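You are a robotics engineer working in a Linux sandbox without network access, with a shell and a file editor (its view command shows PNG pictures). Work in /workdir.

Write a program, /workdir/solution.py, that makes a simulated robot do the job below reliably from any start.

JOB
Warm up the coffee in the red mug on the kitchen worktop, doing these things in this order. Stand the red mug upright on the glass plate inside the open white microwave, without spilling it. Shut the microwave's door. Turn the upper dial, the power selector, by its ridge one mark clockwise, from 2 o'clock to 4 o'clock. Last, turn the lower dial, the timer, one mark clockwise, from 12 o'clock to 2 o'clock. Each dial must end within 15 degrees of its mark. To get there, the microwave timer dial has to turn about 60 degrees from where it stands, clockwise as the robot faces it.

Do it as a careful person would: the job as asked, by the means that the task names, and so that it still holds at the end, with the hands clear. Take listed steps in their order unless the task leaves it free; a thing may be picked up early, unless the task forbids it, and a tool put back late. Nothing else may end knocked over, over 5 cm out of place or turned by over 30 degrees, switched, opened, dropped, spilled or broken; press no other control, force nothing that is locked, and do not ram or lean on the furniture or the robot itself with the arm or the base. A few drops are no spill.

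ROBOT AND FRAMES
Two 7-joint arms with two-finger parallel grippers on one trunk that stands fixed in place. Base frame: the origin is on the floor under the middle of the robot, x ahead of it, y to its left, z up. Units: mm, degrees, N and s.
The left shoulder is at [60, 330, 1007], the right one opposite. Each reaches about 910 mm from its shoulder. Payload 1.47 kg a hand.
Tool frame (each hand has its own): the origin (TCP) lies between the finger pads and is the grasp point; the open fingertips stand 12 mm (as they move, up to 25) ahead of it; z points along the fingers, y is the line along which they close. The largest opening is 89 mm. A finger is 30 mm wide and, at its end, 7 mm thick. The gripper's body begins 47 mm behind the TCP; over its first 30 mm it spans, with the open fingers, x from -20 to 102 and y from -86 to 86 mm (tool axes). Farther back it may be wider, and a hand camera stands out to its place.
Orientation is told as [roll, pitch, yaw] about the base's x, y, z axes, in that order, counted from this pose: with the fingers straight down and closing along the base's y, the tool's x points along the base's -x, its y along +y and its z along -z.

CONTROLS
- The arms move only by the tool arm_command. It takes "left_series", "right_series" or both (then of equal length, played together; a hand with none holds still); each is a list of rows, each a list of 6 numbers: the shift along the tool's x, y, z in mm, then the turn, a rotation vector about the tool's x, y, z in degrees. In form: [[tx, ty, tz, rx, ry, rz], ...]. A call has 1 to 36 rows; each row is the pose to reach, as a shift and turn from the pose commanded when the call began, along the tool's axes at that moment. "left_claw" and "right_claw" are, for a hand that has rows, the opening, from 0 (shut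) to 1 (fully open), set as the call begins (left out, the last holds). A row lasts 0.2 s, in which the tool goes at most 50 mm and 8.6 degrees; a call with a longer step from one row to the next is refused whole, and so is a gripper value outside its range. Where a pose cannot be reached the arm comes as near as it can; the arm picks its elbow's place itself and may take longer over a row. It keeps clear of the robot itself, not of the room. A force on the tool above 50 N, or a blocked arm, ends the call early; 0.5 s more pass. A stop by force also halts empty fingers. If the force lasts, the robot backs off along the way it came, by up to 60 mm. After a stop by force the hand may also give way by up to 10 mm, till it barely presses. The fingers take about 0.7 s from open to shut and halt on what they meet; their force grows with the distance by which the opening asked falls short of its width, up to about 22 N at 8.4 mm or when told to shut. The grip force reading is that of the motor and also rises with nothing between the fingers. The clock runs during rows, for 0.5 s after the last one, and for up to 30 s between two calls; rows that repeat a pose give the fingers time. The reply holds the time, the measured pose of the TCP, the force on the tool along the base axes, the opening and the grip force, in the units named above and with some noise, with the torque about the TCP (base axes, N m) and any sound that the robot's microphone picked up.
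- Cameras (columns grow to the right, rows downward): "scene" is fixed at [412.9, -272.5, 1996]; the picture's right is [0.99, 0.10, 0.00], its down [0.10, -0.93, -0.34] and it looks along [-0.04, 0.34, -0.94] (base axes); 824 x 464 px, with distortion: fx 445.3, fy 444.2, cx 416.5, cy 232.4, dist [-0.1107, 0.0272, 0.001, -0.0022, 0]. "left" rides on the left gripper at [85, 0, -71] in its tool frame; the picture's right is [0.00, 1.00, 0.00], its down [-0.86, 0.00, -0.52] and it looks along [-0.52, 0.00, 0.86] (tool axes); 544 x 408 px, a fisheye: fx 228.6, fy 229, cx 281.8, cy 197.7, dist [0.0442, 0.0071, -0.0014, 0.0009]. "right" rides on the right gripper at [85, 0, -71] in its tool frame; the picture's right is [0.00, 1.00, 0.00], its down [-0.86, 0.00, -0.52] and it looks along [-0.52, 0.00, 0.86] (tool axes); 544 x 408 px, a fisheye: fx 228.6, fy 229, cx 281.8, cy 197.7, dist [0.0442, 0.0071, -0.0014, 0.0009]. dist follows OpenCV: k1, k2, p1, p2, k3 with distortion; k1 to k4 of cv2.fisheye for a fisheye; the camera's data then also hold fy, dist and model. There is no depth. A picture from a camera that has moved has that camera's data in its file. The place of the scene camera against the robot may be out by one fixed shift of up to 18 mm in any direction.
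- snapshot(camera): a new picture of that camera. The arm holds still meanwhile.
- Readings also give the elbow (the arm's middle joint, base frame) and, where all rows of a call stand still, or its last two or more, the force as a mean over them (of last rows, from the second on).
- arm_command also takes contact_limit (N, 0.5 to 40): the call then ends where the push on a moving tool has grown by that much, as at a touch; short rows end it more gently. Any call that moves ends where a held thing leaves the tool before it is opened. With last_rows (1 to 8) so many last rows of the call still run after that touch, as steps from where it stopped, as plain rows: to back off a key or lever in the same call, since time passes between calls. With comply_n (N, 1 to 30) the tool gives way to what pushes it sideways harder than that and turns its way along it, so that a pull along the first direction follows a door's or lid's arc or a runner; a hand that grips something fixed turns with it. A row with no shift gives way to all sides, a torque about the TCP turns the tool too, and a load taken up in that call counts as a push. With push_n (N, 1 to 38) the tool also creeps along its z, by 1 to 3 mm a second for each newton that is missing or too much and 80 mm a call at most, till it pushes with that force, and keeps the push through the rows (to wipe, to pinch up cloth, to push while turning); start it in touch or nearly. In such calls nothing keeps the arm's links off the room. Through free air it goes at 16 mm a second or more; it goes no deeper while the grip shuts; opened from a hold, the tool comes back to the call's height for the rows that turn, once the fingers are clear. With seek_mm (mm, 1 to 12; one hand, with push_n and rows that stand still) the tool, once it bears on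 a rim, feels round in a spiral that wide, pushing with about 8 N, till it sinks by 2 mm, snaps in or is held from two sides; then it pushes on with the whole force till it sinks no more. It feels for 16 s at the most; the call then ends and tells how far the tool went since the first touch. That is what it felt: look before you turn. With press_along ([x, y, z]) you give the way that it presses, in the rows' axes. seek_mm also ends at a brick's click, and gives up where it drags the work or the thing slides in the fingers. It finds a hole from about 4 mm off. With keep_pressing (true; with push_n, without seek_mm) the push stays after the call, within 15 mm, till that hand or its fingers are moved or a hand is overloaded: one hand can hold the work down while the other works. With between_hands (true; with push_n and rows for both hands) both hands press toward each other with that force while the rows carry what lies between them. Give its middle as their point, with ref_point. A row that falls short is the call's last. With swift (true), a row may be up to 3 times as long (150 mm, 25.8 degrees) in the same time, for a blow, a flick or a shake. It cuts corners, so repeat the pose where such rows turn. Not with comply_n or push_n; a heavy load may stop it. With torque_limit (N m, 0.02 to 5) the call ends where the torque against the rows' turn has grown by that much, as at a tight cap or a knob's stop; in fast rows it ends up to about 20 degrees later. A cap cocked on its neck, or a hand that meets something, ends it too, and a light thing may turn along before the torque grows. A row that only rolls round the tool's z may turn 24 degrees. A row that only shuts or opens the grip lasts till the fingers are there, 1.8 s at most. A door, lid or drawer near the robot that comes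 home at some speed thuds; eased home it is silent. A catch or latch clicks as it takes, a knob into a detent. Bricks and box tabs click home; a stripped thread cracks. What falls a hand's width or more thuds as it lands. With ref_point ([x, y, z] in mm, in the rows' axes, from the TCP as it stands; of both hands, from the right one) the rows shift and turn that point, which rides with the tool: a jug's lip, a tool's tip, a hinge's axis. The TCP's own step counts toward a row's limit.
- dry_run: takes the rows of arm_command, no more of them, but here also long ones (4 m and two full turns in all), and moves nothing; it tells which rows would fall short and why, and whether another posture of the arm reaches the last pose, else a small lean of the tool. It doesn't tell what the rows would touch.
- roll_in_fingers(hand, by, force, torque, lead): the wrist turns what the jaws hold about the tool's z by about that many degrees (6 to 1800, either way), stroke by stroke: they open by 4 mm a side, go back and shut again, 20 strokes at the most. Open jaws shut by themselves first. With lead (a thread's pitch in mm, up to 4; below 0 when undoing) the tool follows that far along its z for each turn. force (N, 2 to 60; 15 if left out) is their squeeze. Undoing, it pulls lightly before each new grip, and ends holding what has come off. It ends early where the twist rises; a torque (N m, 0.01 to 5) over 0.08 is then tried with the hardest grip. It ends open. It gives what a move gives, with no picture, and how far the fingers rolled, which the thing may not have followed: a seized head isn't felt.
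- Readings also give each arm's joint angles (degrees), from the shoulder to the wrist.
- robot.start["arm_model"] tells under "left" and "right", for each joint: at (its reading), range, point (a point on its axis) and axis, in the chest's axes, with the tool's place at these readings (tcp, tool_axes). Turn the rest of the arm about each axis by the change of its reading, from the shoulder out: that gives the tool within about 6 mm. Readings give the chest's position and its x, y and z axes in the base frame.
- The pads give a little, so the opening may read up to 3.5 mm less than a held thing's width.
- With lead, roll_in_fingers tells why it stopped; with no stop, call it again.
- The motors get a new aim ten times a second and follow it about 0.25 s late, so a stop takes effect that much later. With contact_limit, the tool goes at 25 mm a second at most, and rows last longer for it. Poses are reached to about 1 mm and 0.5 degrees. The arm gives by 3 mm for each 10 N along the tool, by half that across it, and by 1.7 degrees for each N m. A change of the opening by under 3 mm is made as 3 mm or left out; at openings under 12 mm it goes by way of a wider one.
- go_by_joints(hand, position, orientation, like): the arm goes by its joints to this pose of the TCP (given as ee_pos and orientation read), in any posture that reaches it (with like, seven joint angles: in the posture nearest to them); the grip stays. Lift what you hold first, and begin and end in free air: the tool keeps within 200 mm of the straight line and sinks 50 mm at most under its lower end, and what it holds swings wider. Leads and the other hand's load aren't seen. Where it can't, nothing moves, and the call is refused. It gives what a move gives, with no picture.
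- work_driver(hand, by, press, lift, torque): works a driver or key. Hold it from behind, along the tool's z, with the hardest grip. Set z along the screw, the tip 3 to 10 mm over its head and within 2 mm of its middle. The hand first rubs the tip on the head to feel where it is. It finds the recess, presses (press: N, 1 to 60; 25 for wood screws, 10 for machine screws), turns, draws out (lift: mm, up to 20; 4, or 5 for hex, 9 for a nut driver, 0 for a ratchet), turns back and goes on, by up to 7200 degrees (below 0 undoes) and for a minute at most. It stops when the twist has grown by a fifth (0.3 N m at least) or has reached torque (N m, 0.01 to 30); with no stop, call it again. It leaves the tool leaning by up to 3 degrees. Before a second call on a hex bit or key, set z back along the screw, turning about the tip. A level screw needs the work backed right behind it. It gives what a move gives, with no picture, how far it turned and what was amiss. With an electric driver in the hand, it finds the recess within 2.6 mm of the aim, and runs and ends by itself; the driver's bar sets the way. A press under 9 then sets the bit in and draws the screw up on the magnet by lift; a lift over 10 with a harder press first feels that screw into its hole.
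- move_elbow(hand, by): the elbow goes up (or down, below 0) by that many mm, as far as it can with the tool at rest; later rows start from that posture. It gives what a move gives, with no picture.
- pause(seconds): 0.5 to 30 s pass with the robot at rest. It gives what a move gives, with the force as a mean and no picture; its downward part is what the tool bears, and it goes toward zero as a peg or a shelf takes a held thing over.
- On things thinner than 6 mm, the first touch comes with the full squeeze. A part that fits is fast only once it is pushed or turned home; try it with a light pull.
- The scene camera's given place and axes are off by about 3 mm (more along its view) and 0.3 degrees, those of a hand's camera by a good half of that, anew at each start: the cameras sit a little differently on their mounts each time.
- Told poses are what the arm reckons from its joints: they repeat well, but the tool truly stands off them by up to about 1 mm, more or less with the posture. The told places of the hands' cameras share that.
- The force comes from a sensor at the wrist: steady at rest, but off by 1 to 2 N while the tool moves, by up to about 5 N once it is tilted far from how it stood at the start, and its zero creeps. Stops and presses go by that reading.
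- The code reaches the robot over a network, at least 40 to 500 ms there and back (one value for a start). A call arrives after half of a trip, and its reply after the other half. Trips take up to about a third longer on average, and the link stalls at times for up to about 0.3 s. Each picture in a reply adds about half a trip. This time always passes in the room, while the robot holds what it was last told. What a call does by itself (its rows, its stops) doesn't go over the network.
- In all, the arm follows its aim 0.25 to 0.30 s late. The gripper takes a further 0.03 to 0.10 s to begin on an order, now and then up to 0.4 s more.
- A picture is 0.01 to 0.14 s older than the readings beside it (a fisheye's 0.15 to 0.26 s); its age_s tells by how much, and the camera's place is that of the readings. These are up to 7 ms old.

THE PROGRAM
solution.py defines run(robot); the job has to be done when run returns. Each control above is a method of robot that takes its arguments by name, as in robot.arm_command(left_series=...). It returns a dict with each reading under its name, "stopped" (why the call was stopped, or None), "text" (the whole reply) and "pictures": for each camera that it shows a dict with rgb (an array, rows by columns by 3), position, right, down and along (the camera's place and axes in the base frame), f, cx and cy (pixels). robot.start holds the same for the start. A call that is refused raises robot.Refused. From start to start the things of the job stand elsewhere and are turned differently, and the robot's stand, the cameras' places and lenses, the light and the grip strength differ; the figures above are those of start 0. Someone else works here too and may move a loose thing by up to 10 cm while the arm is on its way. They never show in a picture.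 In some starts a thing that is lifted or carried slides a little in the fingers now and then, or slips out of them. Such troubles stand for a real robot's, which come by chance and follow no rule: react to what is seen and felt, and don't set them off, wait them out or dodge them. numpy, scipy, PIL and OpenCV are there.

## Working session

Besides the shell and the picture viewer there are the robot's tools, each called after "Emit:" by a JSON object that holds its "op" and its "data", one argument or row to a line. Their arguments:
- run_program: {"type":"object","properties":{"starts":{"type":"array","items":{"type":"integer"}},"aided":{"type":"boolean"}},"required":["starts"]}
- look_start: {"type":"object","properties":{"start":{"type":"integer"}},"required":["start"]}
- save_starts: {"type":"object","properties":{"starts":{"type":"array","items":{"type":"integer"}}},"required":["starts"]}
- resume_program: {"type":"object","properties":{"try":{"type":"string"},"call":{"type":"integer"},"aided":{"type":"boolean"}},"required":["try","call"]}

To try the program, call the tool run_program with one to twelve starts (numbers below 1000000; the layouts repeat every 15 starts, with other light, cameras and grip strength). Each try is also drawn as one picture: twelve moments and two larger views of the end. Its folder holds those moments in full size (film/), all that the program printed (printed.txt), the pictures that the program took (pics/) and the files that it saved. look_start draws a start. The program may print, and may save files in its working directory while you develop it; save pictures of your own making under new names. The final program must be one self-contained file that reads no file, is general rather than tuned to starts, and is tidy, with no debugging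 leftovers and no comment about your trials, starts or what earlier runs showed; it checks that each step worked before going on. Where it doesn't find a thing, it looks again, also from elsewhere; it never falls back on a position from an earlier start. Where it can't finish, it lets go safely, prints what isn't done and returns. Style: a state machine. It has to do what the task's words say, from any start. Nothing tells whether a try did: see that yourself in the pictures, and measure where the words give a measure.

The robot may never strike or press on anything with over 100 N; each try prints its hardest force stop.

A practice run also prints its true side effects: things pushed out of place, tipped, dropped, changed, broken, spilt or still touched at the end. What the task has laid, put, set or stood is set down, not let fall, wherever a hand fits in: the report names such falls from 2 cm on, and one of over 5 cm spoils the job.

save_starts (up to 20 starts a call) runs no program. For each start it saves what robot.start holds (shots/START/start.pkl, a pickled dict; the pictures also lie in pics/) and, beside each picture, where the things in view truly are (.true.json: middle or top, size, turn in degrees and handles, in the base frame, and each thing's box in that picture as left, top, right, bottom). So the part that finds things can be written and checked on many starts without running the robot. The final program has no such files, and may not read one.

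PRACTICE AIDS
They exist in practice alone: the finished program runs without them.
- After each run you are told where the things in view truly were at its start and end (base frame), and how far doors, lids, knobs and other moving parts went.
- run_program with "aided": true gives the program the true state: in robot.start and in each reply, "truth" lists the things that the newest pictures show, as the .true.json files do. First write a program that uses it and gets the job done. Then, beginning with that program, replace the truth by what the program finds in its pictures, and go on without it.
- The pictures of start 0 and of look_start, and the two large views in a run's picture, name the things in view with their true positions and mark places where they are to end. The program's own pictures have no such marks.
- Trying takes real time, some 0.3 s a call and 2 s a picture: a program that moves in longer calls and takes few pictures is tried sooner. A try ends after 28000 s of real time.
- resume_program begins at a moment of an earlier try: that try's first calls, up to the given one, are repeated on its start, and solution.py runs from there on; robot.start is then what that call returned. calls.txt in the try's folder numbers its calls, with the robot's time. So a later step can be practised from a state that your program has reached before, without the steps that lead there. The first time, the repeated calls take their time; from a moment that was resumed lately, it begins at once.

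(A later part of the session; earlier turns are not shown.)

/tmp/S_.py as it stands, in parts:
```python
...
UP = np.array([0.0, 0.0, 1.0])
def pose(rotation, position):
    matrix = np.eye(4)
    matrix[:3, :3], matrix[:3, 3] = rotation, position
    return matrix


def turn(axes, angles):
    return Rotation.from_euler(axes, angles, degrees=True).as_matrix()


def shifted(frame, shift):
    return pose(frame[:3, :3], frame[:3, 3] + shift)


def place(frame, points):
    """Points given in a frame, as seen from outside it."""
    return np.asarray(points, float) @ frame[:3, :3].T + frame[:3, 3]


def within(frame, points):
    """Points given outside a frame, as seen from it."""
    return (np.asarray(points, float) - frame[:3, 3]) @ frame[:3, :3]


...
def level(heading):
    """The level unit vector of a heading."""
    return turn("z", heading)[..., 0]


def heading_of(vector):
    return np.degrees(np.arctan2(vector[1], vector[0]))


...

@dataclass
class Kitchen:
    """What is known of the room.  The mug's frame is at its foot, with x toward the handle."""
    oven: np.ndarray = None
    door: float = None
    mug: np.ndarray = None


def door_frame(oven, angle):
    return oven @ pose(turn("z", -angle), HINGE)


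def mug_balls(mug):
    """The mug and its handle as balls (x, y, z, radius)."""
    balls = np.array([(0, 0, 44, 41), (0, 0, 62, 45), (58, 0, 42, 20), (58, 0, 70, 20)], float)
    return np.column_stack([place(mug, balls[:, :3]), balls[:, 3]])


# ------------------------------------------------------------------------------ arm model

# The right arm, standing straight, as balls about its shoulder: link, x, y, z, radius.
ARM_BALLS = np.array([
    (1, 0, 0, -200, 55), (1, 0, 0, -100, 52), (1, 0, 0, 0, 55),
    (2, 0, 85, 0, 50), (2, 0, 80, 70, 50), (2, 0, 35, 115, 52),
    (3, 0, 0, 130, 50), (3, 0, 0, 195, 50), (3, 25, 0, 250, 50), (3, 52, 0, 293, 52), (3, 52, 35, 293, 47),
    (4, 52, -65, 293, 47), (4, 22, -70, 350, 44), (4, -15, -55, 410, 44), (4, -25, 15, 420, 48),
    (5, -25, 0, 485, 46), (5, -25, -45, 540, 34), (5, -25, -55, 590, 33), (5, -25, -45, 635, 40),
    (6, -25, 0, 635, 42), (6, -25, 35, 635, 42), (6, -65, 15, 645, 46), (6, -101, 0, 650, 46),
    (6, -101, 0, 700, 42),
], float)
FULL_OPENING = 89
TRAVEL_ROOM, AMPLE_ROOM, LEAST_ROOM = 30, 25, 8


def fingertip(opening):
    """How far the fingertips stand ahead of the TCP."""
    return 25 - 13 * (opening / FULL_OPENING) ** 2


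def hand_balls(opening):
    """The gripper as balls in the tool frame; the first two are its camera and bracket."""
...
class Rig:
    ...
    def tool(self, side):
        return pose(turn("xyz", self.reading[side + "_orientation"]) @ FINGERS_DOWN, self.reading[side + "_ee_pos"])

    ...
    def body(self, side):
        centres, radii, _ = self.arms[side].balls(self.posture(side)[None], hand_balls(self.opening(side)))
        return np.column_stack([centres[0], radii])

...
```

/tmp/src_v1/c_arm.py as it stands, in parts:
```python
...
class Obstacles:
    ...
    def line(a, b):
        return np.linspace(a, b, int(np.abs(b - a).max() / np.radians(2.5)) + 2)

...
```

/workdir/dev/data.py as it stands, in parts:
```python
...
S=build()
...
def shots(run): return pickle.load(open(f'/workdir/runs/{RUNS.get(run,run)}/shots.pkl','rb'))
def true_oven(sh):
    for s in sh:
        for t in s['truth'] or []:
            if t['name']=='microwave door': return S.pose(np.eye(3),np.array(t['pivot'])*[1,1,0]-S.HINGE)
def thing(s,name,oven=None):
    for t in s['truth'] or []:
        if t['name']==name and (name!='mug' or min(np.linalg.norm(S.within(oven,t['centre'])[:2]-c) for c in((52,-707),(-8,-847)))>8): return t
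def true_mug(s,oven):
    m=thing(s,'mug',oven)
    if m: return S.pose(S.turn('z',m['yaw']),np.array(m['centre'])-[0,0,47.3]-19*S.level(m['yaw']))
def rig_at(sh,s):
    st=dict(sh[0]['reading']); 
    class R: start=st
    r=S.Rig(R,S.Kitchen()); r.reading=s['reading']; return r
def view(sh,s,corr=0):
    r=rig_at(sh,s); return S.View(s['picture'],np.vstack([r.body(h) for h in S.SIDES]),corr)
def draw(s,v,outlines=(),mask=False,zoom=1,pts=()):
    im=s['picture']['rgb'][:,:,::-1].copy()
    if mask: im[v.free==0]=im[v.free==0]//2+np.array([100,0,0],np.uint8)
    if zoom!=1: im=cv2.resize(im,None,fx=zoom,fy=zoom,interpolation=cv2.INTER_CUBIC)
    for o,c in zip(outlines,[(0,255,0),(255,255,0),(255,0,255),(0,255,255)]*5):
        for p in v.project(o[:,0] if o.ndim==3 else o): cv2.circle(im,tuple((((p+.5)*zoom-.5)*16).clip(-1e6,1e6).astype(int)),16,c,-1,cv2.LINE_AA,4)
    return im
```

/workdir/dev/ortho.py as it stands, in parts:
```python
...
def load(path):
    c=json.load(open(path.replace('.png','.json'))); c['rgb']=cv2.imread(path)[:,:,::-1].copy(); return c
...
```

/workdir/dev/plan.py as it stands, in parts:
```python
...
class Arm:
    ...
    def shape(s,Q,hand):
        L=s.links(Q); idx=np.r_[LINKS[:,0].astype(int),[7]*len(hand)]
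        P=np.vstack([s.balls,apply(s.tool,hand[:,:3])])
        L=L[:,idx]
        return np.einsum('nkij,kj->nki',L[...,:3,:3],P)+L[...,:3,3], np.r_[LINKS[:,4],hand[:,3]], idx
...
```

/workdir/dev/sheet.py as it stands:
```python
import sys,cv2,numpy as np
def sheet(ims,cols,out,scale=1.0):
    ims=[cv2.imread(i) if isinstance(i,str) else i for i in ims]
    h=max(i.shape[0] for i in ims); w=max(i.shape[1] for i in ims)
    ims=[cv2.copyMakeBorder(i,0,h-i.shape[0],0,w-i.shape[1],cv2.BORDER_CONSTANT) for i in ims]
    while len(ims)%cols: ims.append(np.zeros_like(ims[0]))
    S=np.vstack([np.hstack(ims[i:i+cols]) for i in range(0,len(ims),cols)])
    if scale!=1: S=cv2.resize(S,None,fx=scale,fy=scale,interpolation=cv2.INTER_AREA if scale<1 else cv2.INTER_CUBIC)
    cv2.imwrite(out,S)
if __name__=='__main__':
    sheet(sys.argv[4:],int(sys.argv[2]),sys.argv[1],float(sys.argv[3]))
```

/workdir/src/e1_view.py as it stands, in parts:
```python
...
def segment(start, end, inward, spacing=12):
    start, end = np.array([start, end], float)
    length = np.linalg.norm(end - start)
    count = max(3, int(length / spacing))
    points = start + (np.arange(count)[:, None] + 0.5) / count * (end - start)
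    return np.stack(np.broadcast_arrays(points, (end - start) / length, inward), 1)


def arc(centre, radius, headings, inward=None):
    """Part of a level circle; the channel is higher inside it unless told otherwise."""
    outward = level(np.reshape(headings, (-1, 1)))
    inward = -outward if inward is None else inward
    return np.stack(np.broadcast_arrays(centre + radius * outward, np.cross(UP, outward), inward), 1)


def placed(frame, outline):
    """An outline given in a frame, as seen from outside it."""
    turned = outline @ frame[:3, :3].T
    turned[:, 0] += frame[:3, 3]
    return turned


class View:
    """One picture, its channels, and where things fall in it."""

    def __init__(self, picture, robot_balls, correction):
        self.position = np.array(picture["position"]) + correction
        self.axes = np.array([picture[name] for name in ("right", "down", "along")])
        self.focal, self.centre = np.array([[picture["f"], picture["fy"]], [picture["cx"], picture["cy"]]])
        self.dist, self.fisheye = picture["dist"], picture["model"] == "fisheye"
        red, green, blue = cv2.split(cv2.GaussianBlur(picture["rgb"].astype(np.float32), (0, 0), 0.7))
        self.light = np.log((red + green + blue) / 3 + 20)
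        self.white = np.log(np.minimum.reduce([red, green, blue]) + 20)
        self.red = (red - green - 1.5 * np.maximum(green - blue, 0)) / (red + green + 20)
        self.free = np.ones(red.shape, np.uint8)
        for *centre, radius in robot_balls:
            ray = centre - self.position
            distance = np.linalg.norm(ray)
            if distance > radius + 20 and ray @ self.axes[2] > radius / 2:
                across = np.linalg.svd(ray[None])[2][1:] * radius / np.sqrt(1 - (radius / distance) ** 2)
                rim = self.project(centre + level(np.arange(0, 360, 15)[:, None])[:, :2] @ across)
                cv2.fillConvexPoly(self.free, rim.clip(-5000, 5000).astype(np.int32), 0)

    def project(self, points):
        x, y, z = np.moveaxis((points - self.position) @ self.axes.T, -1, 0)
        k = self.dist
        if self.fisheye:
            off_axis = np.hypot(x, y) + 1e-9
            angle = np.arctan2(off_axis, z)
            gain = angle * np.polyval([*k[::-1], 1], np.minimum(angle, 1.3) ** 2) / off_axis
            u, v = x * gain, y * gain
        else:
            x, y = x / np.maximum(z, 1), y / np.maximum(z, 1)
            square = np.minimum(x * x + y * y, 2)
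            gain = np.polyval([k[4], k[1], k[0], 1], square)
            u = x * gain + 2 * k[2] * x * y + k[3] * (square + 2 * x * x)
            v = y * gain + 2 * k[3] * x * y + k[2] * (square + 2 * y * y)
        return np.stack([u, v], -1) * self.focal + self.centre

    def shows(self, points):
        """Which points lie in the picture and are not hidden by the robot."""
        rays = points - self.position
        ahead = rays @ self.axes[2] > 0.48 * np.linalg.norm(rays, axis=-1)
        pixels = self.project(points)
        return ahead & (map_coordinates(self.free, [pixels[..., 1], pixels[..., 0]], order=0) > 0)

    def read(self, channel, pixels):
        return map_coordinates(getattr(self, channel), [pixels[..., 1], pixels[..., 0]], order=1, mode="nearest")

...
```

View /workdir/pics/a.png

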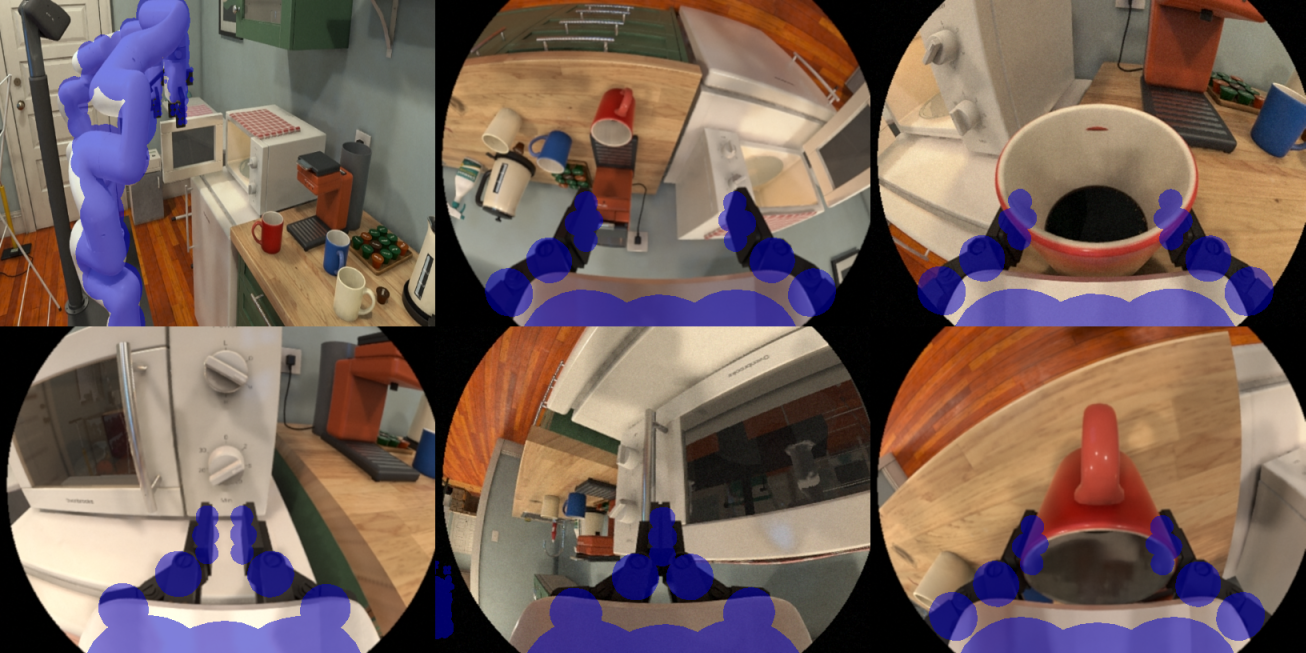

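```bash
cd /workdir && python3 - <<'E'
p='src/e1_view.py'; s=open(p).read()
a=s.index('        self.light = '); b=s.index('    def project')
s=s[:a]+'''        self.light = np.sqrt((red + green + blue) / 3)
        self.white = np.sqrt(np.minimum.reduce([red, green, blue]))
        self.red = 10 * (red - green - 1.5 * np.maximum(green - blue, 0)) / (red + green + 20)
        self.depth = np.full(red.shape, np.inf, np.float32)
        rays = robot_balls[:, :3] - self.position
        distances = np.linalg.norm(rays, axis=1)
        for k in np.argsort(-distances):
            radius = robot_balls[k, 3] + 9
            if distances[k] > 1.3 * radius and rays[k] @ self.axes[2] > radius / 2:
                across = np.linalg.svd(rays[k, None])[2][1:] * radius / np.sqrt(1 - (radius / distances[k]) ** 2)
                rim = self.project(robot_balls[k, :3] + level(np.arange(0, 360, 15)[:, None])[:, :2] @ across)
                cv2.fillConvexPoly(self.depth, rim.clip(-5000, 5000).astype(np.int32), distances[k])

'''+s[b:]
a=s.index('        ahead = rays @'); b=s.index('    def read')
s=s[:a]+'''        distances, pixels = np.linalg.norm(rays, axis=-1), self.project(points)
        in_front = distances < map_coordinates(self.depth, [pixels[..., 1], pixels[..., 0]], order=0)
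        return in_front & (rays @ self.axes[2] > 0.48 * distances)

'''+s[b:]
s=s.replace("np.full(red.shape, np.inf, np.float32)","np.full(red.shape, 1e5, np.float32)")
s+='''@dataclass
class Part:
    """An outline to be found in a view; frame() places it for given values of the unknowns."""
    view: View
    channel: str
    outline: np.ndarray
    frame: callable
    signed: bool = True


def fit(parts, guess, slack, reaches, clear=0.3):
    """Fit outlines to their views.  Gives the unknowns and the share of samples that lie on an edge."""
    def misses(values):
        return [((part.view.project(place(part.frame(values), part.outline[:, 0])) - pixels) * normals).sum(1)
                for part, (pixels, normals, _) in zip(parts, edges)]

    values = guess = np.array(guess, float)
    for reach in reaches:
        edges = [part.view.edges(part.channel, placed(part.frame(values), part.outline), reach, part.signed) for part in parts]
        weights = np.minimum(np.concatenate([strengths for *_, strengths in edges]) / clear, 1)
        values = least_squares(lambda x: np.r_[weights * np.concatenate(misses(x)), (x - guess) / slack], values,
                               x_scale=slack, loss="cauchy", f_scale=max(0.6, reach / 4), max_nfev=20).x
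    return values, np.sum(weights * (np.abs(np.concatenate(misses(values))) < 1.5)) / max(len(weights), 10)


def unblocked(viewpoint, points, boxes):
    """Which points can be seen from a viewpoint past some boxes."""
    rays = (points - viewpoint)[:, None] + 1e-6
    ends = (boxes[:, 0::2] + 7 - viewpoint) / rays, (boxes[:, 1::2] - 7 - viewpoint) / rays
    entry, leave = np.minimum(*ends).max(-1), np.maximum(*ends).min(-1)
    return ~((entry < leave) & (entry < 1) & (leave > 0)).any(1)


def mount_error(view, tool):
    """How far a hand's camera is off its told place, judged by the edges of the open fingers."""
    outline = np.concatenate([edge for y in (-44.4, 44.4) for edge in (
        segment((13.6, y, 10), (-9.4, y, 10), UP, 1.6), segment((-13.4, y, 6), (-13.4, y, -20), (-1, 0, 0), 1.8))])
    part = Part(view, "light", outline, lambda error: tool @ pose(np.eye(3), -error))
    return fit([part], (0, 0, 0), 4, (12, 8, 4, 2, 2), clear=1)


'''
open(p,'w').write(s)
E
cd dev && sed -i 's/im\[v.free==0\]=im\[v.free==0\]/im[v.depth<9e4]=im[v.depth<9e4]/' data.py && cat >> data.py <<'E'
def errors(sh,verbose=False):
    err={}
    for h in S.SIDES:
        e=[(i,*S.mount_error(view(sh,s),rig_at(sh,s).tool(h))) for i,s in enumerate(sh) if s['camera']==h and s['reading'][h+'_width']>88]
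        if verbose: print(h,[(i,x.round(1).tolist(),round(q,2)) for i,x,q in e])
        good=[x for i,x,q in e if q>.8] or [max(e,key=lambda t:t[2])[1]]
        err[h]=np.median(good,0)
    return err
def views(run):
    import os
    f=f'/tmp/err_{run}.pkl'; sh=shots(run)
    if not os.path.exists(f): pickle.dump(errors(sh),open(f,'wb'))
    err=pickle.load(open(f,'rb'))
    for s in sh:
        s['tool']=None if s['camera']=='scene' else rig_at(sh,s).tool(s['camera'])
        s['view']=view(sh,s,0 if s['camera']=='scene' else s['tool'][:3,:3]@err[s['camera']])
    return sh
E
export OMP_NUM_THREADS=1; python3 - <<'E' 2>&1 | sed 's/np.float64//g' | cut -c1-420
from data import *
for n in (1,4,7,12): errors(shots(n),True)
E
```

```text
left [(2, [-0.5, -0.7, 0.8], np.float32(0.98)), (4, [-0.7, -0.3, 0.6], np.float32(1.0))]
right [(1, [-0.4, 1.5, 0.6], np.float32(0.84)), (3, [-0.4, 1.8, 0.1], np.float32(0.96)), (5, [-1.2, 2.4, 0.4], np.float32(0.88)), (6, [-1.1, 2.7, 0.3], np.float32(0.94)), (7, [-13.0, 1.8, 2.1], np.float32(0.44)), (10, [-15.8, 1.5, 0.5], np.float32(0.59)), (11, [-0.6, 1.4, 0.1], np.float32(0.78)), (12, [-0.8, 2.7, -0.1], np.float32(0.92)), (13, [-1.2, 2.3, -0.2], np.float32(0.86)), (14, [-1.0, 2.4, -0.3], np.float32(0
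left [(2, [-0.4, 1.8, -2.9], np.float32(1.0)), (4, [-1.1, 1.4, -1.6], np.float32(1.0)), (12, [1.3, -0.6, -0.6], np.float32(1.0)), (13, [1.5, -0.2, -0.6], np.float32(1.0)), (14, [1.2, -0.4, -1.7], np.float32(0.24)), (18, [1.1, -0.4, -0.1], np.float32(0.24)), (19, [1.3, -0.3, -0.4], np.float32(1.0))]
right [(1, [0.1, -1.0, -0.9], np.float32(0.91)), (3, [0.3, -1.0, -1.0], np.float32(0.93)), (5, [0.4, -0.7, -1.3], np.float32(0.83)), (6, [0.9, -0.5, -1.2], np.float32(0.64)), (7, [-16.3, -1.2, 0.2], np.float32(0.51)), (10, [-7.9, -2.3, -1.7], np.float32(0.44)), (11, [1.6, -1.4, -1.1], np.float32(0.79))]
left [(2, [0.7, -0.2, -2.5], np.float32(0.96)), (4, [0.2, -0.7, -1.6], np.float32(1.0)), (12, [2.6, -0.3, -0.7], np.float32(1.0)), (13, [2.8, -0.6, -1.1], np.float32(1.0)), (14, [2.5, -0.7, -1.5], np.float32(0.2)), (18, [2.6, -0.6, -0.0], np.float32(0.24)), (19, [2.9, -0.2, -1.2], np.float32(1.0))]
right [(1, [0.5, 0.8, 1.9], np.float32(0.83)), (3, [0.6, 1.0, 2.1], np.float32(0.95)), (5, [0.8, 1.7, 1.3], np.float32(0.96)), (6, [1.1, 1.6, 1.5], np.float32(0.96)), (7, [-12.4, 1.8, 1.8], np.float32(0.56)), (10, [-14.9, 1.3, 1.0], np.float32(0.5)), (11, [1.6, 0.9, 1.1], np.float32(0.78))]
left [(2, [0.4, 1.4, -3.3], np.float32(0.81)), (4, [-1.1, 1.2, -2.2], np.float32(1.0)), (5, [-0.2, 0.0, -2.6], np.float32(0.95)), (6, [-0.3, 0.2, -2.3], np.float32(0.97)), (7, [-0.5, -0.2, 16.1], np.float32(0.37))]
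right [(1, [1.5, 0.6, 1.1], np.float32(0.94)), (3, [1.8, 0.8, 0.6], np.float32(0.98))]
```

```bash
cd /workdir/dev; export OMP_NUM_THREADS=1; python3 - <<'E' 2>&1 | cut -c1-200
from data import *
from scipy.spatial.transform import Rotation as R
np.set_printoptions(suppress=True)
for n,h in ((4,'left'),(7,'left'),(1,'right')):
    sh=shots(n); A0=None
    for i,s in enumerate(sh):
        if s['camera']==h and s['reading'][h+'_width']>88:
            T=rig_at(sh,s).tool(h); v=view(sh,s); A=v.axes@T[:3,:3]; A0=A if A0 is None else A0
            e,q=S.mount_error(v,T)
            if q>.7: print(n,i,s['reading'][h+'_width'],S.within(T,v.position).round(2),R.from_matrix(A0.T@A).as_rotvec(degrees=True).round(2),e.round(1),'px',v.project(S.place(T,np.array([(0,44,10),(0,-44,10)])-e)).round(1).ravel())
E
```

```text
4 2 88.8 [ 85.8  -1.  -70. ] [-0. -0. -0.] [-0.4  1.8 -2.9] px [363.2 255.  198.1 255. ]
4 4 88.8 [ 86.35  -0.95 -70.76] [0.01 0.02 0.07] [-1.1  1.4 -1.6] px [363.8 255.7 198.1 255.5]
4 12 88.8 [ 84.21   0.96 -71.41] [0.11 0.23 0.07] [ 1.3 -0.6 -0.6] px [363.8 255.5 198.  255.6]
4 13 88.8 [ 84.18   0.66 -71.41] [0.08 0.29 0.06] [ 1.5 -0.2 -0.6] px [363.7 255.5 198.1 255.5]
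4 19 88.8 [ 84.33   0.76 -71.71] [0.06 0.28 0.07] [ 1.3 -0.3 -0.4] px [363.7 255.4 198.2 255.3]
7 2 88.8 [ 86.    -0.32 -69.9 ] [0. 0. 0.] [ 0.7 -0.2 -2.5] px [365.  256.7 200.5 256.9]
7 4 88.8 [ 86.56   0.18 -70.81] [-0.02 -0.05 -0.01] [ 0.2 -0.7 -1.6] px [365.  256.9 200.6 257.1]
7 12 88.8 [ 84.17  -0.22 -71.54] [-0.04  0.02  0.02] [ 2.6 -0.3 -0.7] px [365.  256.9 200.5 257. ]
7 13 88.8 [ 84.02   0.16 -71.26] [-0.07  0.03 -0.02] [ 2.8 -0.6 -1.1] px [364.9 256.8 200.6 256.9]
7 19 88.8 [ 84.19  -0.38 -71.48] [-0.01 -0.01  0.  ] [ 2.9 -0.2 -1.2] px [364.7 256.8 200.9 257. ]
1 1 88.8 [ 84.68   0.25 -71.05] [-0.  0. -0.] [-0.4  1.5  0.6] px [362.8 256.1 194.3 255.7]
1 3 88.8 [ 84.54   0.17 -70.44] [ 0.03 -0.06 -0.1 ] [-0.4  1.8  0.1] px [362.8 256.2 194.1 256. ]
1 5 88.8 [ 85.27  -0.31 -70.9 ] [-0.04 -0.11 -0.07] [-1.2  2.4  0.4] px [362.5 256.2 194.  255.9]
1 6 88.8 [ 85.35  -0.61 -70.76] [-0.07 -0.05 -0.02] [-1.1  2.7  0.3] px [362.5 256.4 194.1 255.9]
1 11 88.8 [ 84.94   0.55 -70.75] [ 0.01 -0.08 -0.03] [-0.6  1.4  0.1] px [362.4 256.2 194.2 255.8]
1 12 88.8 [ 85.15  -0.61 -70.79] [-0.06 -0.06 -0.06] [-0.8  2.7 -0.1] px [362.4 256.  194.4 255.5]
1 13 88.8 [ 85.6   -0.3  -70.63] [-0.02 -0.03 -0.08] [-1.2  2.3 -0.2] px [362.4 255.9 194.4 255.6]
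1 19 88.4 [ 85.38  -0.35 -70.6 ] [ 0.   -0.07 -0.08] [-0.9  2.3 -0.3] px [362.3 256.  194.5 255.7]
```

```bash
cd /workdir && python3 - <<'E'
p='src/e1_view.py'; s=open(p).read()
s=s.replace('''    def __init__(self, picture, robot_balls, correction):
        self.position = np.array(picture["position"]) + correction
        self.axes = np.array([picture[name] for name in ("right", "down", "along")])
''','''    def __init__(self, picture, camera, robot_balls):
        self.position, self.axes = camera[:3, 3], camera[:3, :3].T
''')
s=s.replace('''class View:''','''def camera_pose(picture):
    return pose(np.column_stack([picture[name] for name in ("right", "down", "along")]), picture["position"])


class View:''')
open(p,'w').write(s)
p='dev/data.py'; s=open(p).read()
a=s.index('def errors'); s=s[:a]
s=s.replace("def view(sh,s,corr=0):","def view(sh,s,cam=None):").replace("S.View(s['picture'],np.vstack([r.body(h) for h in S.SIDES]),corr)","S.View(s['picture'],S.camera_pose(s['picture']) if cam is None else cam,np.vstack([r.body(h) for h in S.SIDES]))")
s+='''def mounts(sh):
    out={}
    for h in S.SIDES:
        c=[]
        for s in [s for s in sh if s['camera']==h and s['reading'][h+'_width']>88][:3]:
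            T=rig_at(sh,s).tool(h); e,q=S.mount_error(view(sh,s),T); c.append((q,S.shifted(np.linalg.inv(T)@S.camera_pose(s['picture']),e)))
        out[h]=max(c,key=lambda t:t[0])[1]
    return out
def views(run,pick=None):
    sh=shots(run); m=mounts(sh); out=[]
    for i,s in enumerate(sh):
        s['i']=i
        if pick is None or pick(s):
            s['tool']=None if s['camera']=='scene' else rig_at(sh,s).tool(s['camera'])
            s['view']=view(sh,s,None if s['camera']=='scene' else s['tool']@m[s['camera']]); out.append(s)
    return true_oven(sh),out
'''
open(p,'w').write(s)
E
cd dev; export OMP_NUM_THREADS=1; cat > learn.py <<'E'
from data import *
from scipy.optimize import least_squares
np.set_printoptions(suppress=True,precision=1)
def learn(name,outline,data,channel,dirs,reaches=(6,3,2),signed=True):
    """data: list of (group, view, frame); shift the outline along dirs to agree with all views"""
    dirs=np.array(dirs,float); x=np.zeros(len(dirs))
    for reach in reaches:
        F=[]
        for g,v,fr,boxes in data:
            o=outline.copy(); o[:,0]+=x@dirs; O=S.placed(fr,o); k=v.shows(O[:,0])
            if boxes is not None: k&=boxes(v,O[:,0])
            if k.sum()>1: px,n,st=v.edges(channel,O[k],reach,signed); F.append((g,v,fr,outline[k,0],px,n,st))
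        if not F: print(name,'unseen'); return
        res=lambda x:[((v.project(S.place(fr,P+x@dirs))-px)*n).sum(1) for g,v,fr,P,px,n,st in F]
        w=np.minimum(np.concatenate([f[-1] for f in F])/.3,1)
        x=least_squares(lambda x:np.r_[w*np.concatenate(res(x)),x/3],x,loss='cauchy',f_scale=.8).x
    r=res(x); t=''
    for g in dict.fromkeys(f[0] for f in F):
        rr=np.concatenate([a for a,f in zip(r,F) if f[0]==g]); st=np.concatenate([f[-1] for f in F if f[0]==g])
        t+=f' | {g} n{len(rr)} st{np.median(st):.2f} r{np.median(rr):+.1f} in{np.mean((abs(rr)<1.2)&(st>.15)):.2f}'
    print(f'{name:14s}{channel:6s}',x@dirs,t)
X,Y,Z=np.eye(3)
E
python3 - <<'E'
from learn import *
M=[mounts(shots(n)) for n in range(15)]; P=np.array([m[h][:3,3] for m in M for h in S.SIDES]); print(P.mean(0),P.std(0))
D=[];DD=[]
SOLID=np.array([(0,366,-275,-166,858,1120),(30,366,154,183,858,1120),(30,366,-275,183,1092,1120),(30,366,-275,183,858,887),(-186,366,-319,223,0,850),(-189,411,-1800,-357,0,910),(-346,0,153,181,866,1118)],float)
for n in range(15):
    oven,sh=views(n,lambda s:s['i']<5)
    for s in sh:
        b=lambda v,P,oven=oven: S.unblocked(S.within(oven,v.position),S.within(oven,P),SOLID)
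        g=s['camera'][0]+('0' if s['i']<3 else '1')
        D.append((g,s['view'],oven,b)); DD.append((g,s['view'],S.door_frame(oven,90),None))
seg=S.segment
for ch in('white','light'):
    learn('wt left top',seg((-180,-357,910),(150,-357,910),-Y),D,ch,[Y,Z])
    learn('wt front low',seg((-189,-800,880),(-189,-365,880),Z),D,ch,[X,Z])
    learn('fridge right',seg((-115,-319,850),(20,-319,850),Y),D,ch,[Y,Z])
    learn('groove back',seg((-119,-300,850),(-119,200,850),X),D,ch,[X,Z])
    learn('groove front',seg((-134,-300,850),(-134,200,850),-X),D,ch,[X,Z])
    learn('mw right vert',seg((0,-276,875),(0,-276,1110),Y),D,ch,[X,Y])
    learn('mw top right',seg((10,-276,1120),(350,-276,1120),Y),D,ch,[Y,Z])
    learn('mw top left',seg((40,183,1120),(350,183,1120),-Y),D,ch,[Y,Z])
    learn('mw top back',seg((366,-265,1120),(366,170,1120),-X),D,ch,[X,Z])
    learn('mouth top',seg((35,-145,1092),(35,145,1092),-Z),D,ch,[X,Z])
    learn('mouth left',seg((35,157,900),(35,157,1080),-Y),D,ch,[X,Y])
    learn('mouth right',seg((35,-157,900),(35,-157,1080),Y),D,ch,[X,Y])
    learn('mouth low',seg((35,-145,885),(35,145,885),Z),D,ch,[X,Z])
    learn('mw foot',seg((0,-270,862),(0,-170,862),Z),D,ch,[X,Z])
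    learn('mw foot2',seg((30,-160,860),(30,170,860),Z),D,ch,[X,Z])
    a=S.arc(S.PLATE,98.5,np.arange(0,360,10)); a[:,2]*=-1; learn('plate',a,D,ch,[X,Y,Z])
E
```

```text
[ 84.9   0.4 -70.4] [1.5 1.1 1.9]
wt left top   white  [ 0.  -0.6 -0.7]  | s0 n377 st0.20 r+1.2 in0.21 | r0 n364 st0.69 r+0.3 in0.74 | l0 n192 st0.53 r-0.2 in0.78 | r1 n405 st1.04 r-0.2 in0.95 | l1 n388 st0.50 r+0.2 in0.89
wt front low  white  [-1.1  0.  -8.3]  | s0 n367 st0.60 r-0.3 in0.34 | r0 n540 st0.77 r+0.1 in0.92 | l0 n505 st0.78 r+0.2 in0.91 | r1 n540 st0.95 r-0.3 in0.91
fridge right  white  [ 0.  -4.3 -3.1]  | s0 n58 st1.49 r+0.5 in0.22 | r0 n132 st1.93 r+0.5 in0.92 | l0 n78 st2.52 r+0.2 in0.83 | r1 n165 st1.80 r-0.0 in0.99 | l1 n165 st2.45 r-0.3 in0.98
groove back   white  [ 7.   0.  -1.6]  | s0 n526 st0.61 r+0.8 in0.41 | r0 n570 st0.69 r-0.0 in0.94 | l0 n520 st0.80 r+0.0 in0.98 | r1 n615 st0.69 r-0.2 in0.91 | l1 n585 st0.69 r+0.3 in0.95
groove front unseen
mw right vert white  [ 0.9 -1.1  0. ]  | s0 n285 st0.37 r+0.5 in0.25 | r0 n267 st0.32 r-0.0 in0.75 | r1 n217 st0.63 r+0.2 in1.00 | l1 n285 st1.55 r+0.0 in0.87 | l0 n41 st1.66 r+0.3 in0.56
mw top right  white  [ 0.  -2.5 -3.2]  | s0 n420 st0.62 r+0.7 in0.41 | r1 n336 st0.76 r-0.0 in0.97 | l1 n241 st1.67 r+0.2 in0.87 | r0 n78 st0.60 r-0.5 in0.77
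mw top left   white  [ 0.   1.8 -2.8]  | s0 n326 st0.65 r-0.5 in0.36 | r1 n200 st0.61 r+0.8 in0.80 | l1 n163 st0.91 r-0.2 in0.95 | r0 n48 st0.86 r+0.3 in0.85 | l0 n2 st0.78 r-0.3 in1.00
mw top back   white  [-13.1   0.   -1.5]  | s0 n517 st0.75 r-0.7 in0.45 | r1 n149 st1.04 r+0.2 in0.89 | l1 n399 st1.05 r-0.0 in0.95
mouth top     white  [-4.1  0.  -0.3]  | s0 n333 st0.27 r+0.5 in0.29 | l0 n156 st0.34 r+0.6 in0.63 | r1 n303 st0.13 r+0.0 in0.30 | l1 n360 st0.27 r-0.2 in0.66 | r0 n82 st0.19 r+0.6 in0.61
mouth left    white  [-3.2 -1.   0. ]  | s0 n190 st0.25 r+1.1 in0.21 | r0 n134 st0.30 r+0.1 in0.83 | r1 n225 st0.28 r+0.0 in0.84 | l1 n225 st0.45 r+0.0 in0.90 | l0 n38 st0.42 r+0.2 in0.58
mouth right   white  [-15.4   4.2   0. ]  | s0 n150 st0.19 r-0.5 in0.23 | l0 n126 st0.35 r-0.2 in0.79 | r1 n150 st0.01 r+2.7 in0.39 | l1 n225 st0.35 r+0.0 in0.92 | r0 n76 st0.25 r+1.7 in0.21
mouth low     white  [-7.9  0.   3.2]  | s0 n289 st0.26 r+0.9 in0.38 | r0 n203 st0.31 r-0.5 in0.86 | l0 n326 st0.34 r+0.2 in0.83 | r1 n360 st0.25 r+0.0 in0.96 | l1 n360 st0.31 r+0.0 in0.89
mw foot       white  [-3.9  0.   7.5]  | s0 n120 st0.20 r+1.0 in0.35 | r0 n117 st0.13 r-0.5 in0.38 | l0 n35 st0.14 r-0.3 in0.46 | r1 n120 st0.25 r-0.3 in0.74 | l1 n120 st0.54 r+0.3 in0.98
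mw foot2      white  [0.8 0.  3.5]  | s0 n311 st0.44 r+0.3 in0.42 | r0 n247 st0.32 r-0.2 in0.81 | l0 n355 st0.43 r+0.0 in0.95 | r1 n390 st0.35 r-0.2 in0.90 | l1 n405 st0.57 r+0.3 in0.98
plate         white  [-8.8 -2.4 19.8]  | s0 n176 st0.08 r+0.2 in0.09 | l0 n533 st0.04 r+0.3 in0.01 | r1 n290 st0.04 r+0.4 in0.03 | l1 n540 st0.03 r+0.7 in0.00 | r0 n111 st0.03 r+0.5 in0.00
wt left top   light  [ 0.  -0.4 -0.6]  | s0 n377 st0.22 r+1.2 in0.22 | r0 n364 st0.97 r+0.3 in0.76 | l0 n192 st0.60 r-0.2 in0.79 | r1 n405 st1.29 r-0.2 in0.95 | l1 n388 st0.59 r-0.0 in0.90
wt front low  light  [-1.1  0.  -8.6]  | s0 n367 st0.66 r-0.2 in0.34 | r0 n540 st0.97 r+0.2 in0.94 | l0 n505 st0.98 r+0.3 in0.93 | r1 n540 st1.21 r-0.2 in0.92
fridge right  light  [ 0.  -4.2 -3. ]  | s0 n58 st1.49 r+0.5 in0.22 | r0 n132 st1.95 r+0.5 in0.92 | l0 n78 st2.52 r+0.2 in0.85 | r1 n165 st1.73 r-0.0 in0.99 | l1 n165 st2.45 r-0.3 in0.98
groove back   light  [ 7.1  0.  -1.5]  | s0 n525 st0.64 r+0.8 in0.43 | r0 n570 st0.73 r+0.0 in0.95 | l0 n520 st0.84 r+0.1 in0.98 | r1 n615 st0.72 r-0.2 in0.93 | l1 n585 st0.70 r+0.3 in0.95
groove front unseen
mw right vert light  [ 0.9 -1.1  0. ]  | s0 n285 st0.32 r+0.3 in0.25 | r0 n267 st0.28 r+0.0 in0.69 | r1 n217 st0.55 r+0.0 in1.00 | l1 n285 st1.34 r-0.0 in0.87 | l0 n41 st1.44 r+0.2 in0.56
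mw top right  light  [ 0.  -2.5 -3.2]  | s0 n420 st0.60 r+0.7 in0.42 | r1 n336 st0.75 r-0.0 in0.96 | l1 n241 st1.74 r+0.2 in0.87 | r0 n78 st0.61 r-0.5 in0.76
mw top left   light  [ 0.   1.9 -2.9]  | s0 n326 st0.68 r-0.5 in0.36 | r1 n200 st0.74 r+0.8 in0.80 | l1 n163 st0.97 r-0.2 in0.95 | r0 n48 st0.95 r+0.3 in0.85 | l0 n2 st0.83 r-0.2 in1.00
mw top back   light  [-13.1   0.   -1.5]  | s0 n517 st0.81 r-0.7 in0.45 | r1 n149 st1.13 r+0.5 in0.95 | l1 n399 st1.17 r+0.0 in0.96
mouth top     light  [-4.5  0.  -0.2]  | s0 n332 st0.39 r-0.2 in0.39 | l0 n156 st0.61 r+0.6 in0.76 | r1 n303 st0.39 r+0.0 in0.83 | l1 n360 st0.56 r-0.3 in0.93 | r0 n81 st0.47 r+0.8 in0.88
mouth left    light  [-2.8 -1.   0. ]  | s0 n190 st0.35 r+1.3 in0.23 | r0 n134 st0.46 r+0.3 in0.90 | r1 n225 st0.42 r-0.2 in0.97 | l1 n225 st0.61 r+0.0 in0.92 | l0 n38 st0.53 r-0.0 in0.61
mouth right   light  [-15.1   4.1   0. ]  | s0 n150 st0.20 r-0.7 in0.27 | l0 n126 st0.53 r-0.1 in0.91 | r1 n150 st0.10 r-0.3 in0.45 | l1 n225 st0.53 r+0.0 in0.97 | r0 n76 st0.37 r+1.5 in0.21
mouth low     light  [-7.5  0.   3.3]  | s0 n288 st0.32 r+0.8 in0.39 | r0 n202 st0.38 r-0.4 in0.94 | l0 n326 st0.38 r+0.2 in0.82 | r1 n360 st0.31 r+0.0 in0.99 | l1 n360 st0.37 r+0.0 in0.93
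mw foot       light  [-4.   0.   7.6]  | s0 n120 st0.18 r+1.0 in0.34 | r0 n117 st0.10 r-0.5 in0.29 | l0 n35 st0.13 r-0.3 in0.40 | r1 n120 st0.22 r-0.2 in0.68 | l1 n120 st0.52 r+0.3 in0.97
mw foot2      light  [1.2 0.  3.2]  | s0 n312 st0.43 r+0.0 in0.43 | r0 n247 st0.30 r-0.2 in0.80 | l0 n355 st0.42 r+0.0 in0.94 | r1 n390 st0.33 r-0.2 in0.90 | l1 n405 st0.55 r+0.3 in0.98
plate         light  [-8.1 -8.6 24.9]  | s0 n182 st0.09 r+0.1 in0.12 | l0 n528 st0.04 r-0.1 in0.06 | r1 n288 st0.07 r-0.1 in0.14 | l1 n540 st0.05 r-0.2 in0.11 | r0 n111 st0.06 r-0.5 in0.07
```

```bash
cd /workdir/dev; export OMP_NUM_THREADS=1; cat >> data.py <<'E'
def rect(s,frame,axis,val,ar,br,k=1.5,grid=50,gain=None):
    a=np.arange(ar[0],ar[1],np.sign(ar[1]-ar[0])/k); b=np.arange(br[0],br[1],np.sign(br[1]-br[0])/k)
    A,B=np.meshgrid(a,b); V=np.full_like(A,val)
    uv=s['view'].project(S.place(frame,np.stack({'x':(V,A,B),'z':(B,A,V),'y':(A,V,B)}[axis],-1))).astype(np.float32)
    im=cv2.remap(s['picture']['rgb'][:,:,::-1].copy(),uv[...,0],uv[...,1],cv2.INTER_CUBIC)
    if gain: im=np.clip((im.astype(float)-np.percentile(im,gain))*255/(np.percentile(im,100-gain)-np.percentile(im,gain)),0,255).astype(np.uint8)
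    ov=im.copy()
    for v in range(int(np.ceil(min(ar)/grid))*grid,int(max(ar)),grid):
        i=int(round(abs(v-ar[0])*k)); cv2.line(ov,(i,0),(i,im.shape[0]),(255,0,0),1); cv2.putText(im,str(v),(i+2,11),0,.38,(0,200,0),1,cv2.LINE_AA)
    for v in range(int(np.ceil(min(br)/grid))*grid,int(max(br)),grid):
        i=int(round(abs(v-br[0])*k)); cv2.line(ov,(0,i),(im.shape[1],i),(255,0,0),1); cv2.putText(im,str(v),(2,i-2),0,.38,(0,200,0),1,cv2.LINE_AA)
    return cv2.addWeighted(im,.8,ov,.2,0)
E
python3 - <<'E'
from data import *
oven,sh=views(3); print([(s['i'],s['tag']) for s in sh])
ims=[rect(sh[4],oven,'z',902,(170,-170),(340,20),1.2),rect(sh[12],oven,'z',902,(170,-170),(340,20),1.2),rect(sh[4],S.door_frame(oven,90),'x',28,(-360,10),(1150,840),1.2),
 rect(sh[15],S.door_frame(oven,0),'x',0,(10,-360),(1150,840),1.2),rect(sh[13],S.door_frame(oven,90),'x',0,(10,-360),(1150,840),1.2),rect(sh[19],oven,'x',0,(-50,-320),(1150,840),1.2)]
sheet(ims,3,'../pics/a.png')
E
```

```text
[(0, 'start'), (1, 'start'), (2, 'start'), (3, 'find_microwave'), (4, 'find_microwave'), (5, 'load_mug'), (6, 'load_mug'), (7, 'load_mug'), (8, 'load_mug'), (9, 'load_mug'), (10, 'load_mug'), (11, 'load_mug'), (12, 'load_mug'), (13, 'shut_door'), (14, 'shut_door'), (15, 'shut_door'), (16, 'set_power'), (17, 'set_power'), (18, 'set_power'), (19, 'set_timer'), (20, 'set_timer'), (21, 'set_timer')]
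```

View /workdir/pics/a.png

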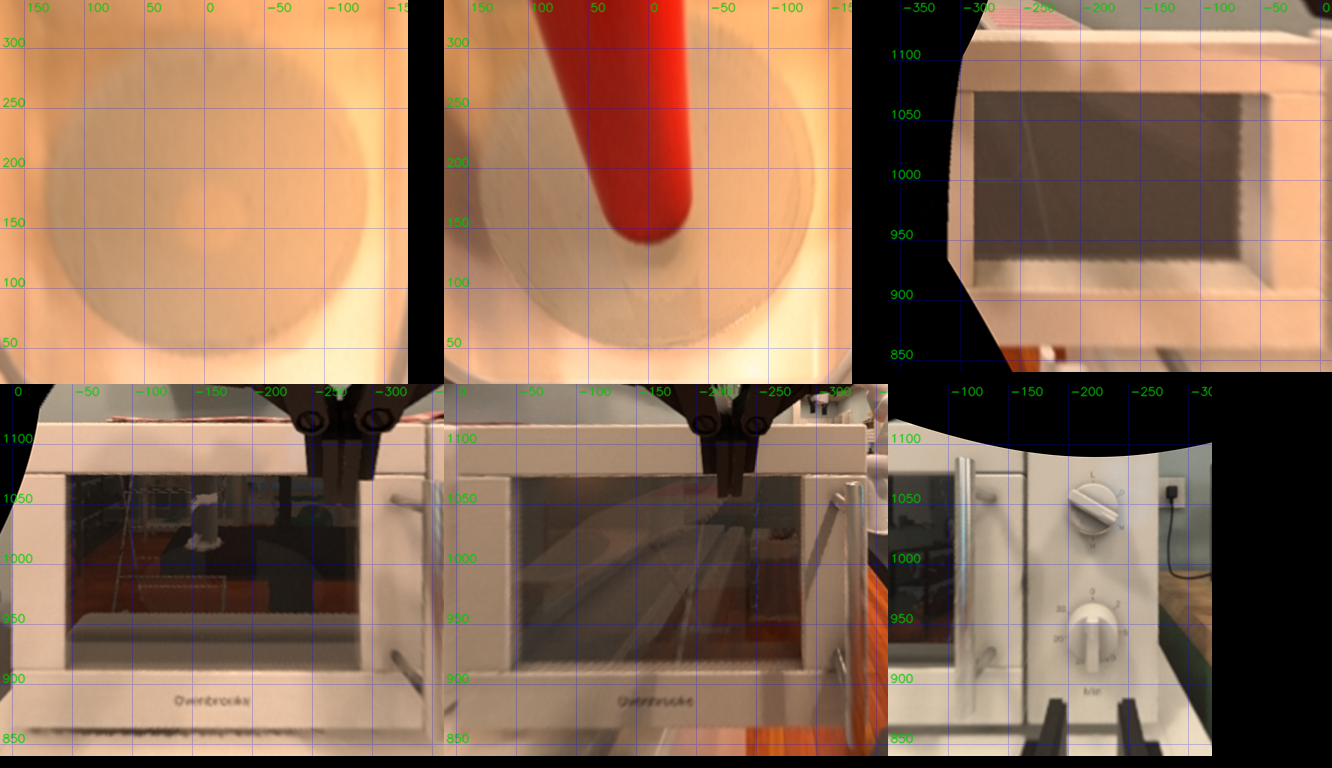

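```bash
cd /workdir/dev; export OMP_NUM_THREADS=1; python3 - <<'E'
from learn import *
D=[];IN=[];OUT=[];PAN=[];MUG=[]
for n in range(15):
    oven,sh=views(n)
    for s in sh:
        if s['camera']=='scene': continue
        g=s['camera'][0]+('0' if s['i']<3 else '1'); d=thing(s,'microwave door')
        if s['i']<5:
            IN.append((g,s['view'],S.door_frame(oven,90),None))
            if s['camera']=='left': D.append((g,s['view'],oven,None))
        if s['tag']=='shut_door' and d: OUT.append((f"d{d['now']//20:.0f}",s['view'],S.door_frame(oven,d['now']),None))
        if s['tag'].startswith('set_'):
            OUT.append((s['tag'][4:],s['view'],S.door_frame(oven,0),None)); PAN.append((s['tag'][4:],s['view'],oven,None))
seg=S.segment; ch='light'
for r in(132,134,136):
    a=S.arc(S.PLATE,r,np.arange(0,360,10)); a[:,2]*=-1; learn(f'plate {r}',a,D,ch,[X,Y,Z])
learn('in top',seg((28,-280,1074),(28,-80,1074),Z),IN,ch,[X,Z])
learn('in low',seg((3,-280,912),(3,-60,912),-Z),IN,ch,[X,Z])
learn('in hinge',seg((3,-47,925),(3,-47,1060),Y),IN,ch,[X,Y])
learn('in free',seg((28,-295,925),(28,-295,1060),-Y),IN,ch,[X,Y])
learn('out top',seg((1,-280,1075),(1,-55,1075),Z),OUT,ch,[X,Z])
learn('out low',seg((1,-280,912),(1,-55,912),-Z),OUT,ch,[X,Z])
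learn('out hinge',seg((1,-45,925),(1,-45,1060),Y),OUT,ch,[X,Y])
learn('out free',seg((1,-289,925),(1,-289,1060),-Y),OUT,ch,[X,Y])
learn('pan right',seg((0,-276,875),(0,-276,1110),Y),PAN,ch,[X,Y])
learn('pan left',seg((0,-167,875),(0,-167,1110),-Y),PAN,ch,[X,Y])
learn('door edge',seg((0,-164,875),(0,-164,1110),Y),PAN,ch,[X,Y])
learn('pan top',seg((0,-270,1119),(0,-170,1119),-Z),PAN,ch,[X,Z])
learn('pan low',seg((0,-270,866),(0,-170,866),-Z),PAN,ch,[X,Z])
learn('pan low+',seg((0,-270,866),(0,-170,866),Z),PAN,ch,[X,Z])
E
python3 - <<'E'
from data import *
ims=[]
for n in (3,5,13,7):
    oven,sh=views(n,lambda s:s['tag']=='load_mug'); s=sh[1]; m=true_mug(s,oven); d=m[:3,3]-s['view'].position
    ims.append(rect(s,S.pose(S.turn('z',S.heading_of(d)),m[:3,3]),'x',0,(60,-60),(125,-35),2.6,10))
for n in (0,1,2,6):
    oven,sh=views(n,lambda s:s['tag']=='ready_mug'); s=sh[1]; m=true_mug(s,oven)
    ims.append(rect(s,m,'z',95,(60,-60),(100,-60),2.6,10))
sheet(ims,4,'../pics/a.png')
E
```

```text
plate 132     light  [-16.9  -2.1  10.4]  | l0 n500 st0.20 r-0.0 in0.40 | l1 n540 st0.22 r-0.0 in0.62
plate 134     light  [-9.9 -1.1  6.4]  | l0 n500 st0.20 r-0.0 in0.44 | l1 n540 st0.22 r-0.0 in0.62
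plate 136     light  [-2.9 -0.   2.5]  | l0 n499 st0.20 r-0.2 in0.46 | l1 n540 st0.22 r+0.0 in0.63
in top        light  [0.3 0.  0.7]  | r0 n120 st1.43 r+0.3 in0.92 | l0 n99 st1.32 r-0.0 in1.00 | r1 n120 st1.46 r+0.0 in0.92 | l1 n240 st1.18 r+0.0 in0.91
in low        light  [6.2 0.  1.1]  | r0 n216 st1.47 r-0.0 in0.88 | l0 n179 st1.25 r-0.0 in0.94 | r1 n247 st1.73 r-0.0 in0.89 | l1 n270 st1.25 r-0.0 in0.98
in hinge      light  [5.8 2.7 0. ]  | r0 n123 st1.12 r+0.3 in0.98 | r1 n165 st1.25 r-0.2 in1.00 | l1 n165 st1.07 r+0.0 in0.95 | l0 n15 st0.70 r+0.0 in0.73
in free       light  [0.  6.4 0. ]  | r0 n99 st1.38 r+0.2 in1.00 | l0 n150 st1.31 r-0.0 in0.91 | l1 n106 st1.50 r-0.3 in0.83
out top       light  [ 1.2  0.  -0.4]  | d4 n187 st1.00 r+0.8 in0.79 | d0 n153 st1.13 r+0.3 in0.81 | d-0 n208 st1.46 r+0.5 in0.88 | power n504 st1.62 r-1.0 in0.53 | timer n239 st0.88 r-0.7 in0.57
out low       light  [-2.6  0.   3.2]  | d4 n252 st0.64 r-0.5 in0.64 | d0 n196 st0.83 r-0.2 in0.98 | d-0 n233 st1.22 r-0.7 in0.74 | power n519 st1.23 r+0.5 in0.71 | timer n682 st1.26 r+0.0 in0.88
out hinge     light  [-0.6  1.6  0. ]  | d4 n154 st0.88 r+0.0 in0.83 | d0 n44 st1.11 r-0.4 in1.00 | d-0 n44 st1.73 r-0.0 in1.00 | power n308 st1.42 r-0.0 in0.77 | timer n87 st1.18 r+0.2 in0.72
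out free      light  [-1.9  2.1  0. ]  | d4 n154 st1.18 r-0.3 in0.86 | d0 n154 st0.80 r-0.0 in0.85 | d-0 n140 st1.38 r-0.0 in0.85 | power n308 st1.26 r+0.3 in0.79 | timer n429 st1.23 r-0.2 in0.60
pan right     light  [1.4 0.5 0. ]  | power n574 st0.99 r-0.2 in0.63 | timer n671 st1.06 r+0.0 in0.72
pan left      light  [2.8 2.  0. ]  | power n362 st1.14 r+0.0 in0.83 | timer n675 st1.07 r-0.0 in0.77
door edge     light  [2.6 2.8 0. ]  | power n381 st1.10 r-0.3 in0.78 | timer n687 st1.12 r+0.2 in0.73
pan top       light  [8.4 0.  1. ]  | power n336 st1.32 r+0.1 in0.63
pan low       light  [-2.6  0.  -0.8]  | power n112 st0.78 r+0.0 in0.79
pan low+      light  [0.7 0.  0.5]  | power n112 st0.99 r+0.0 in0.93
```

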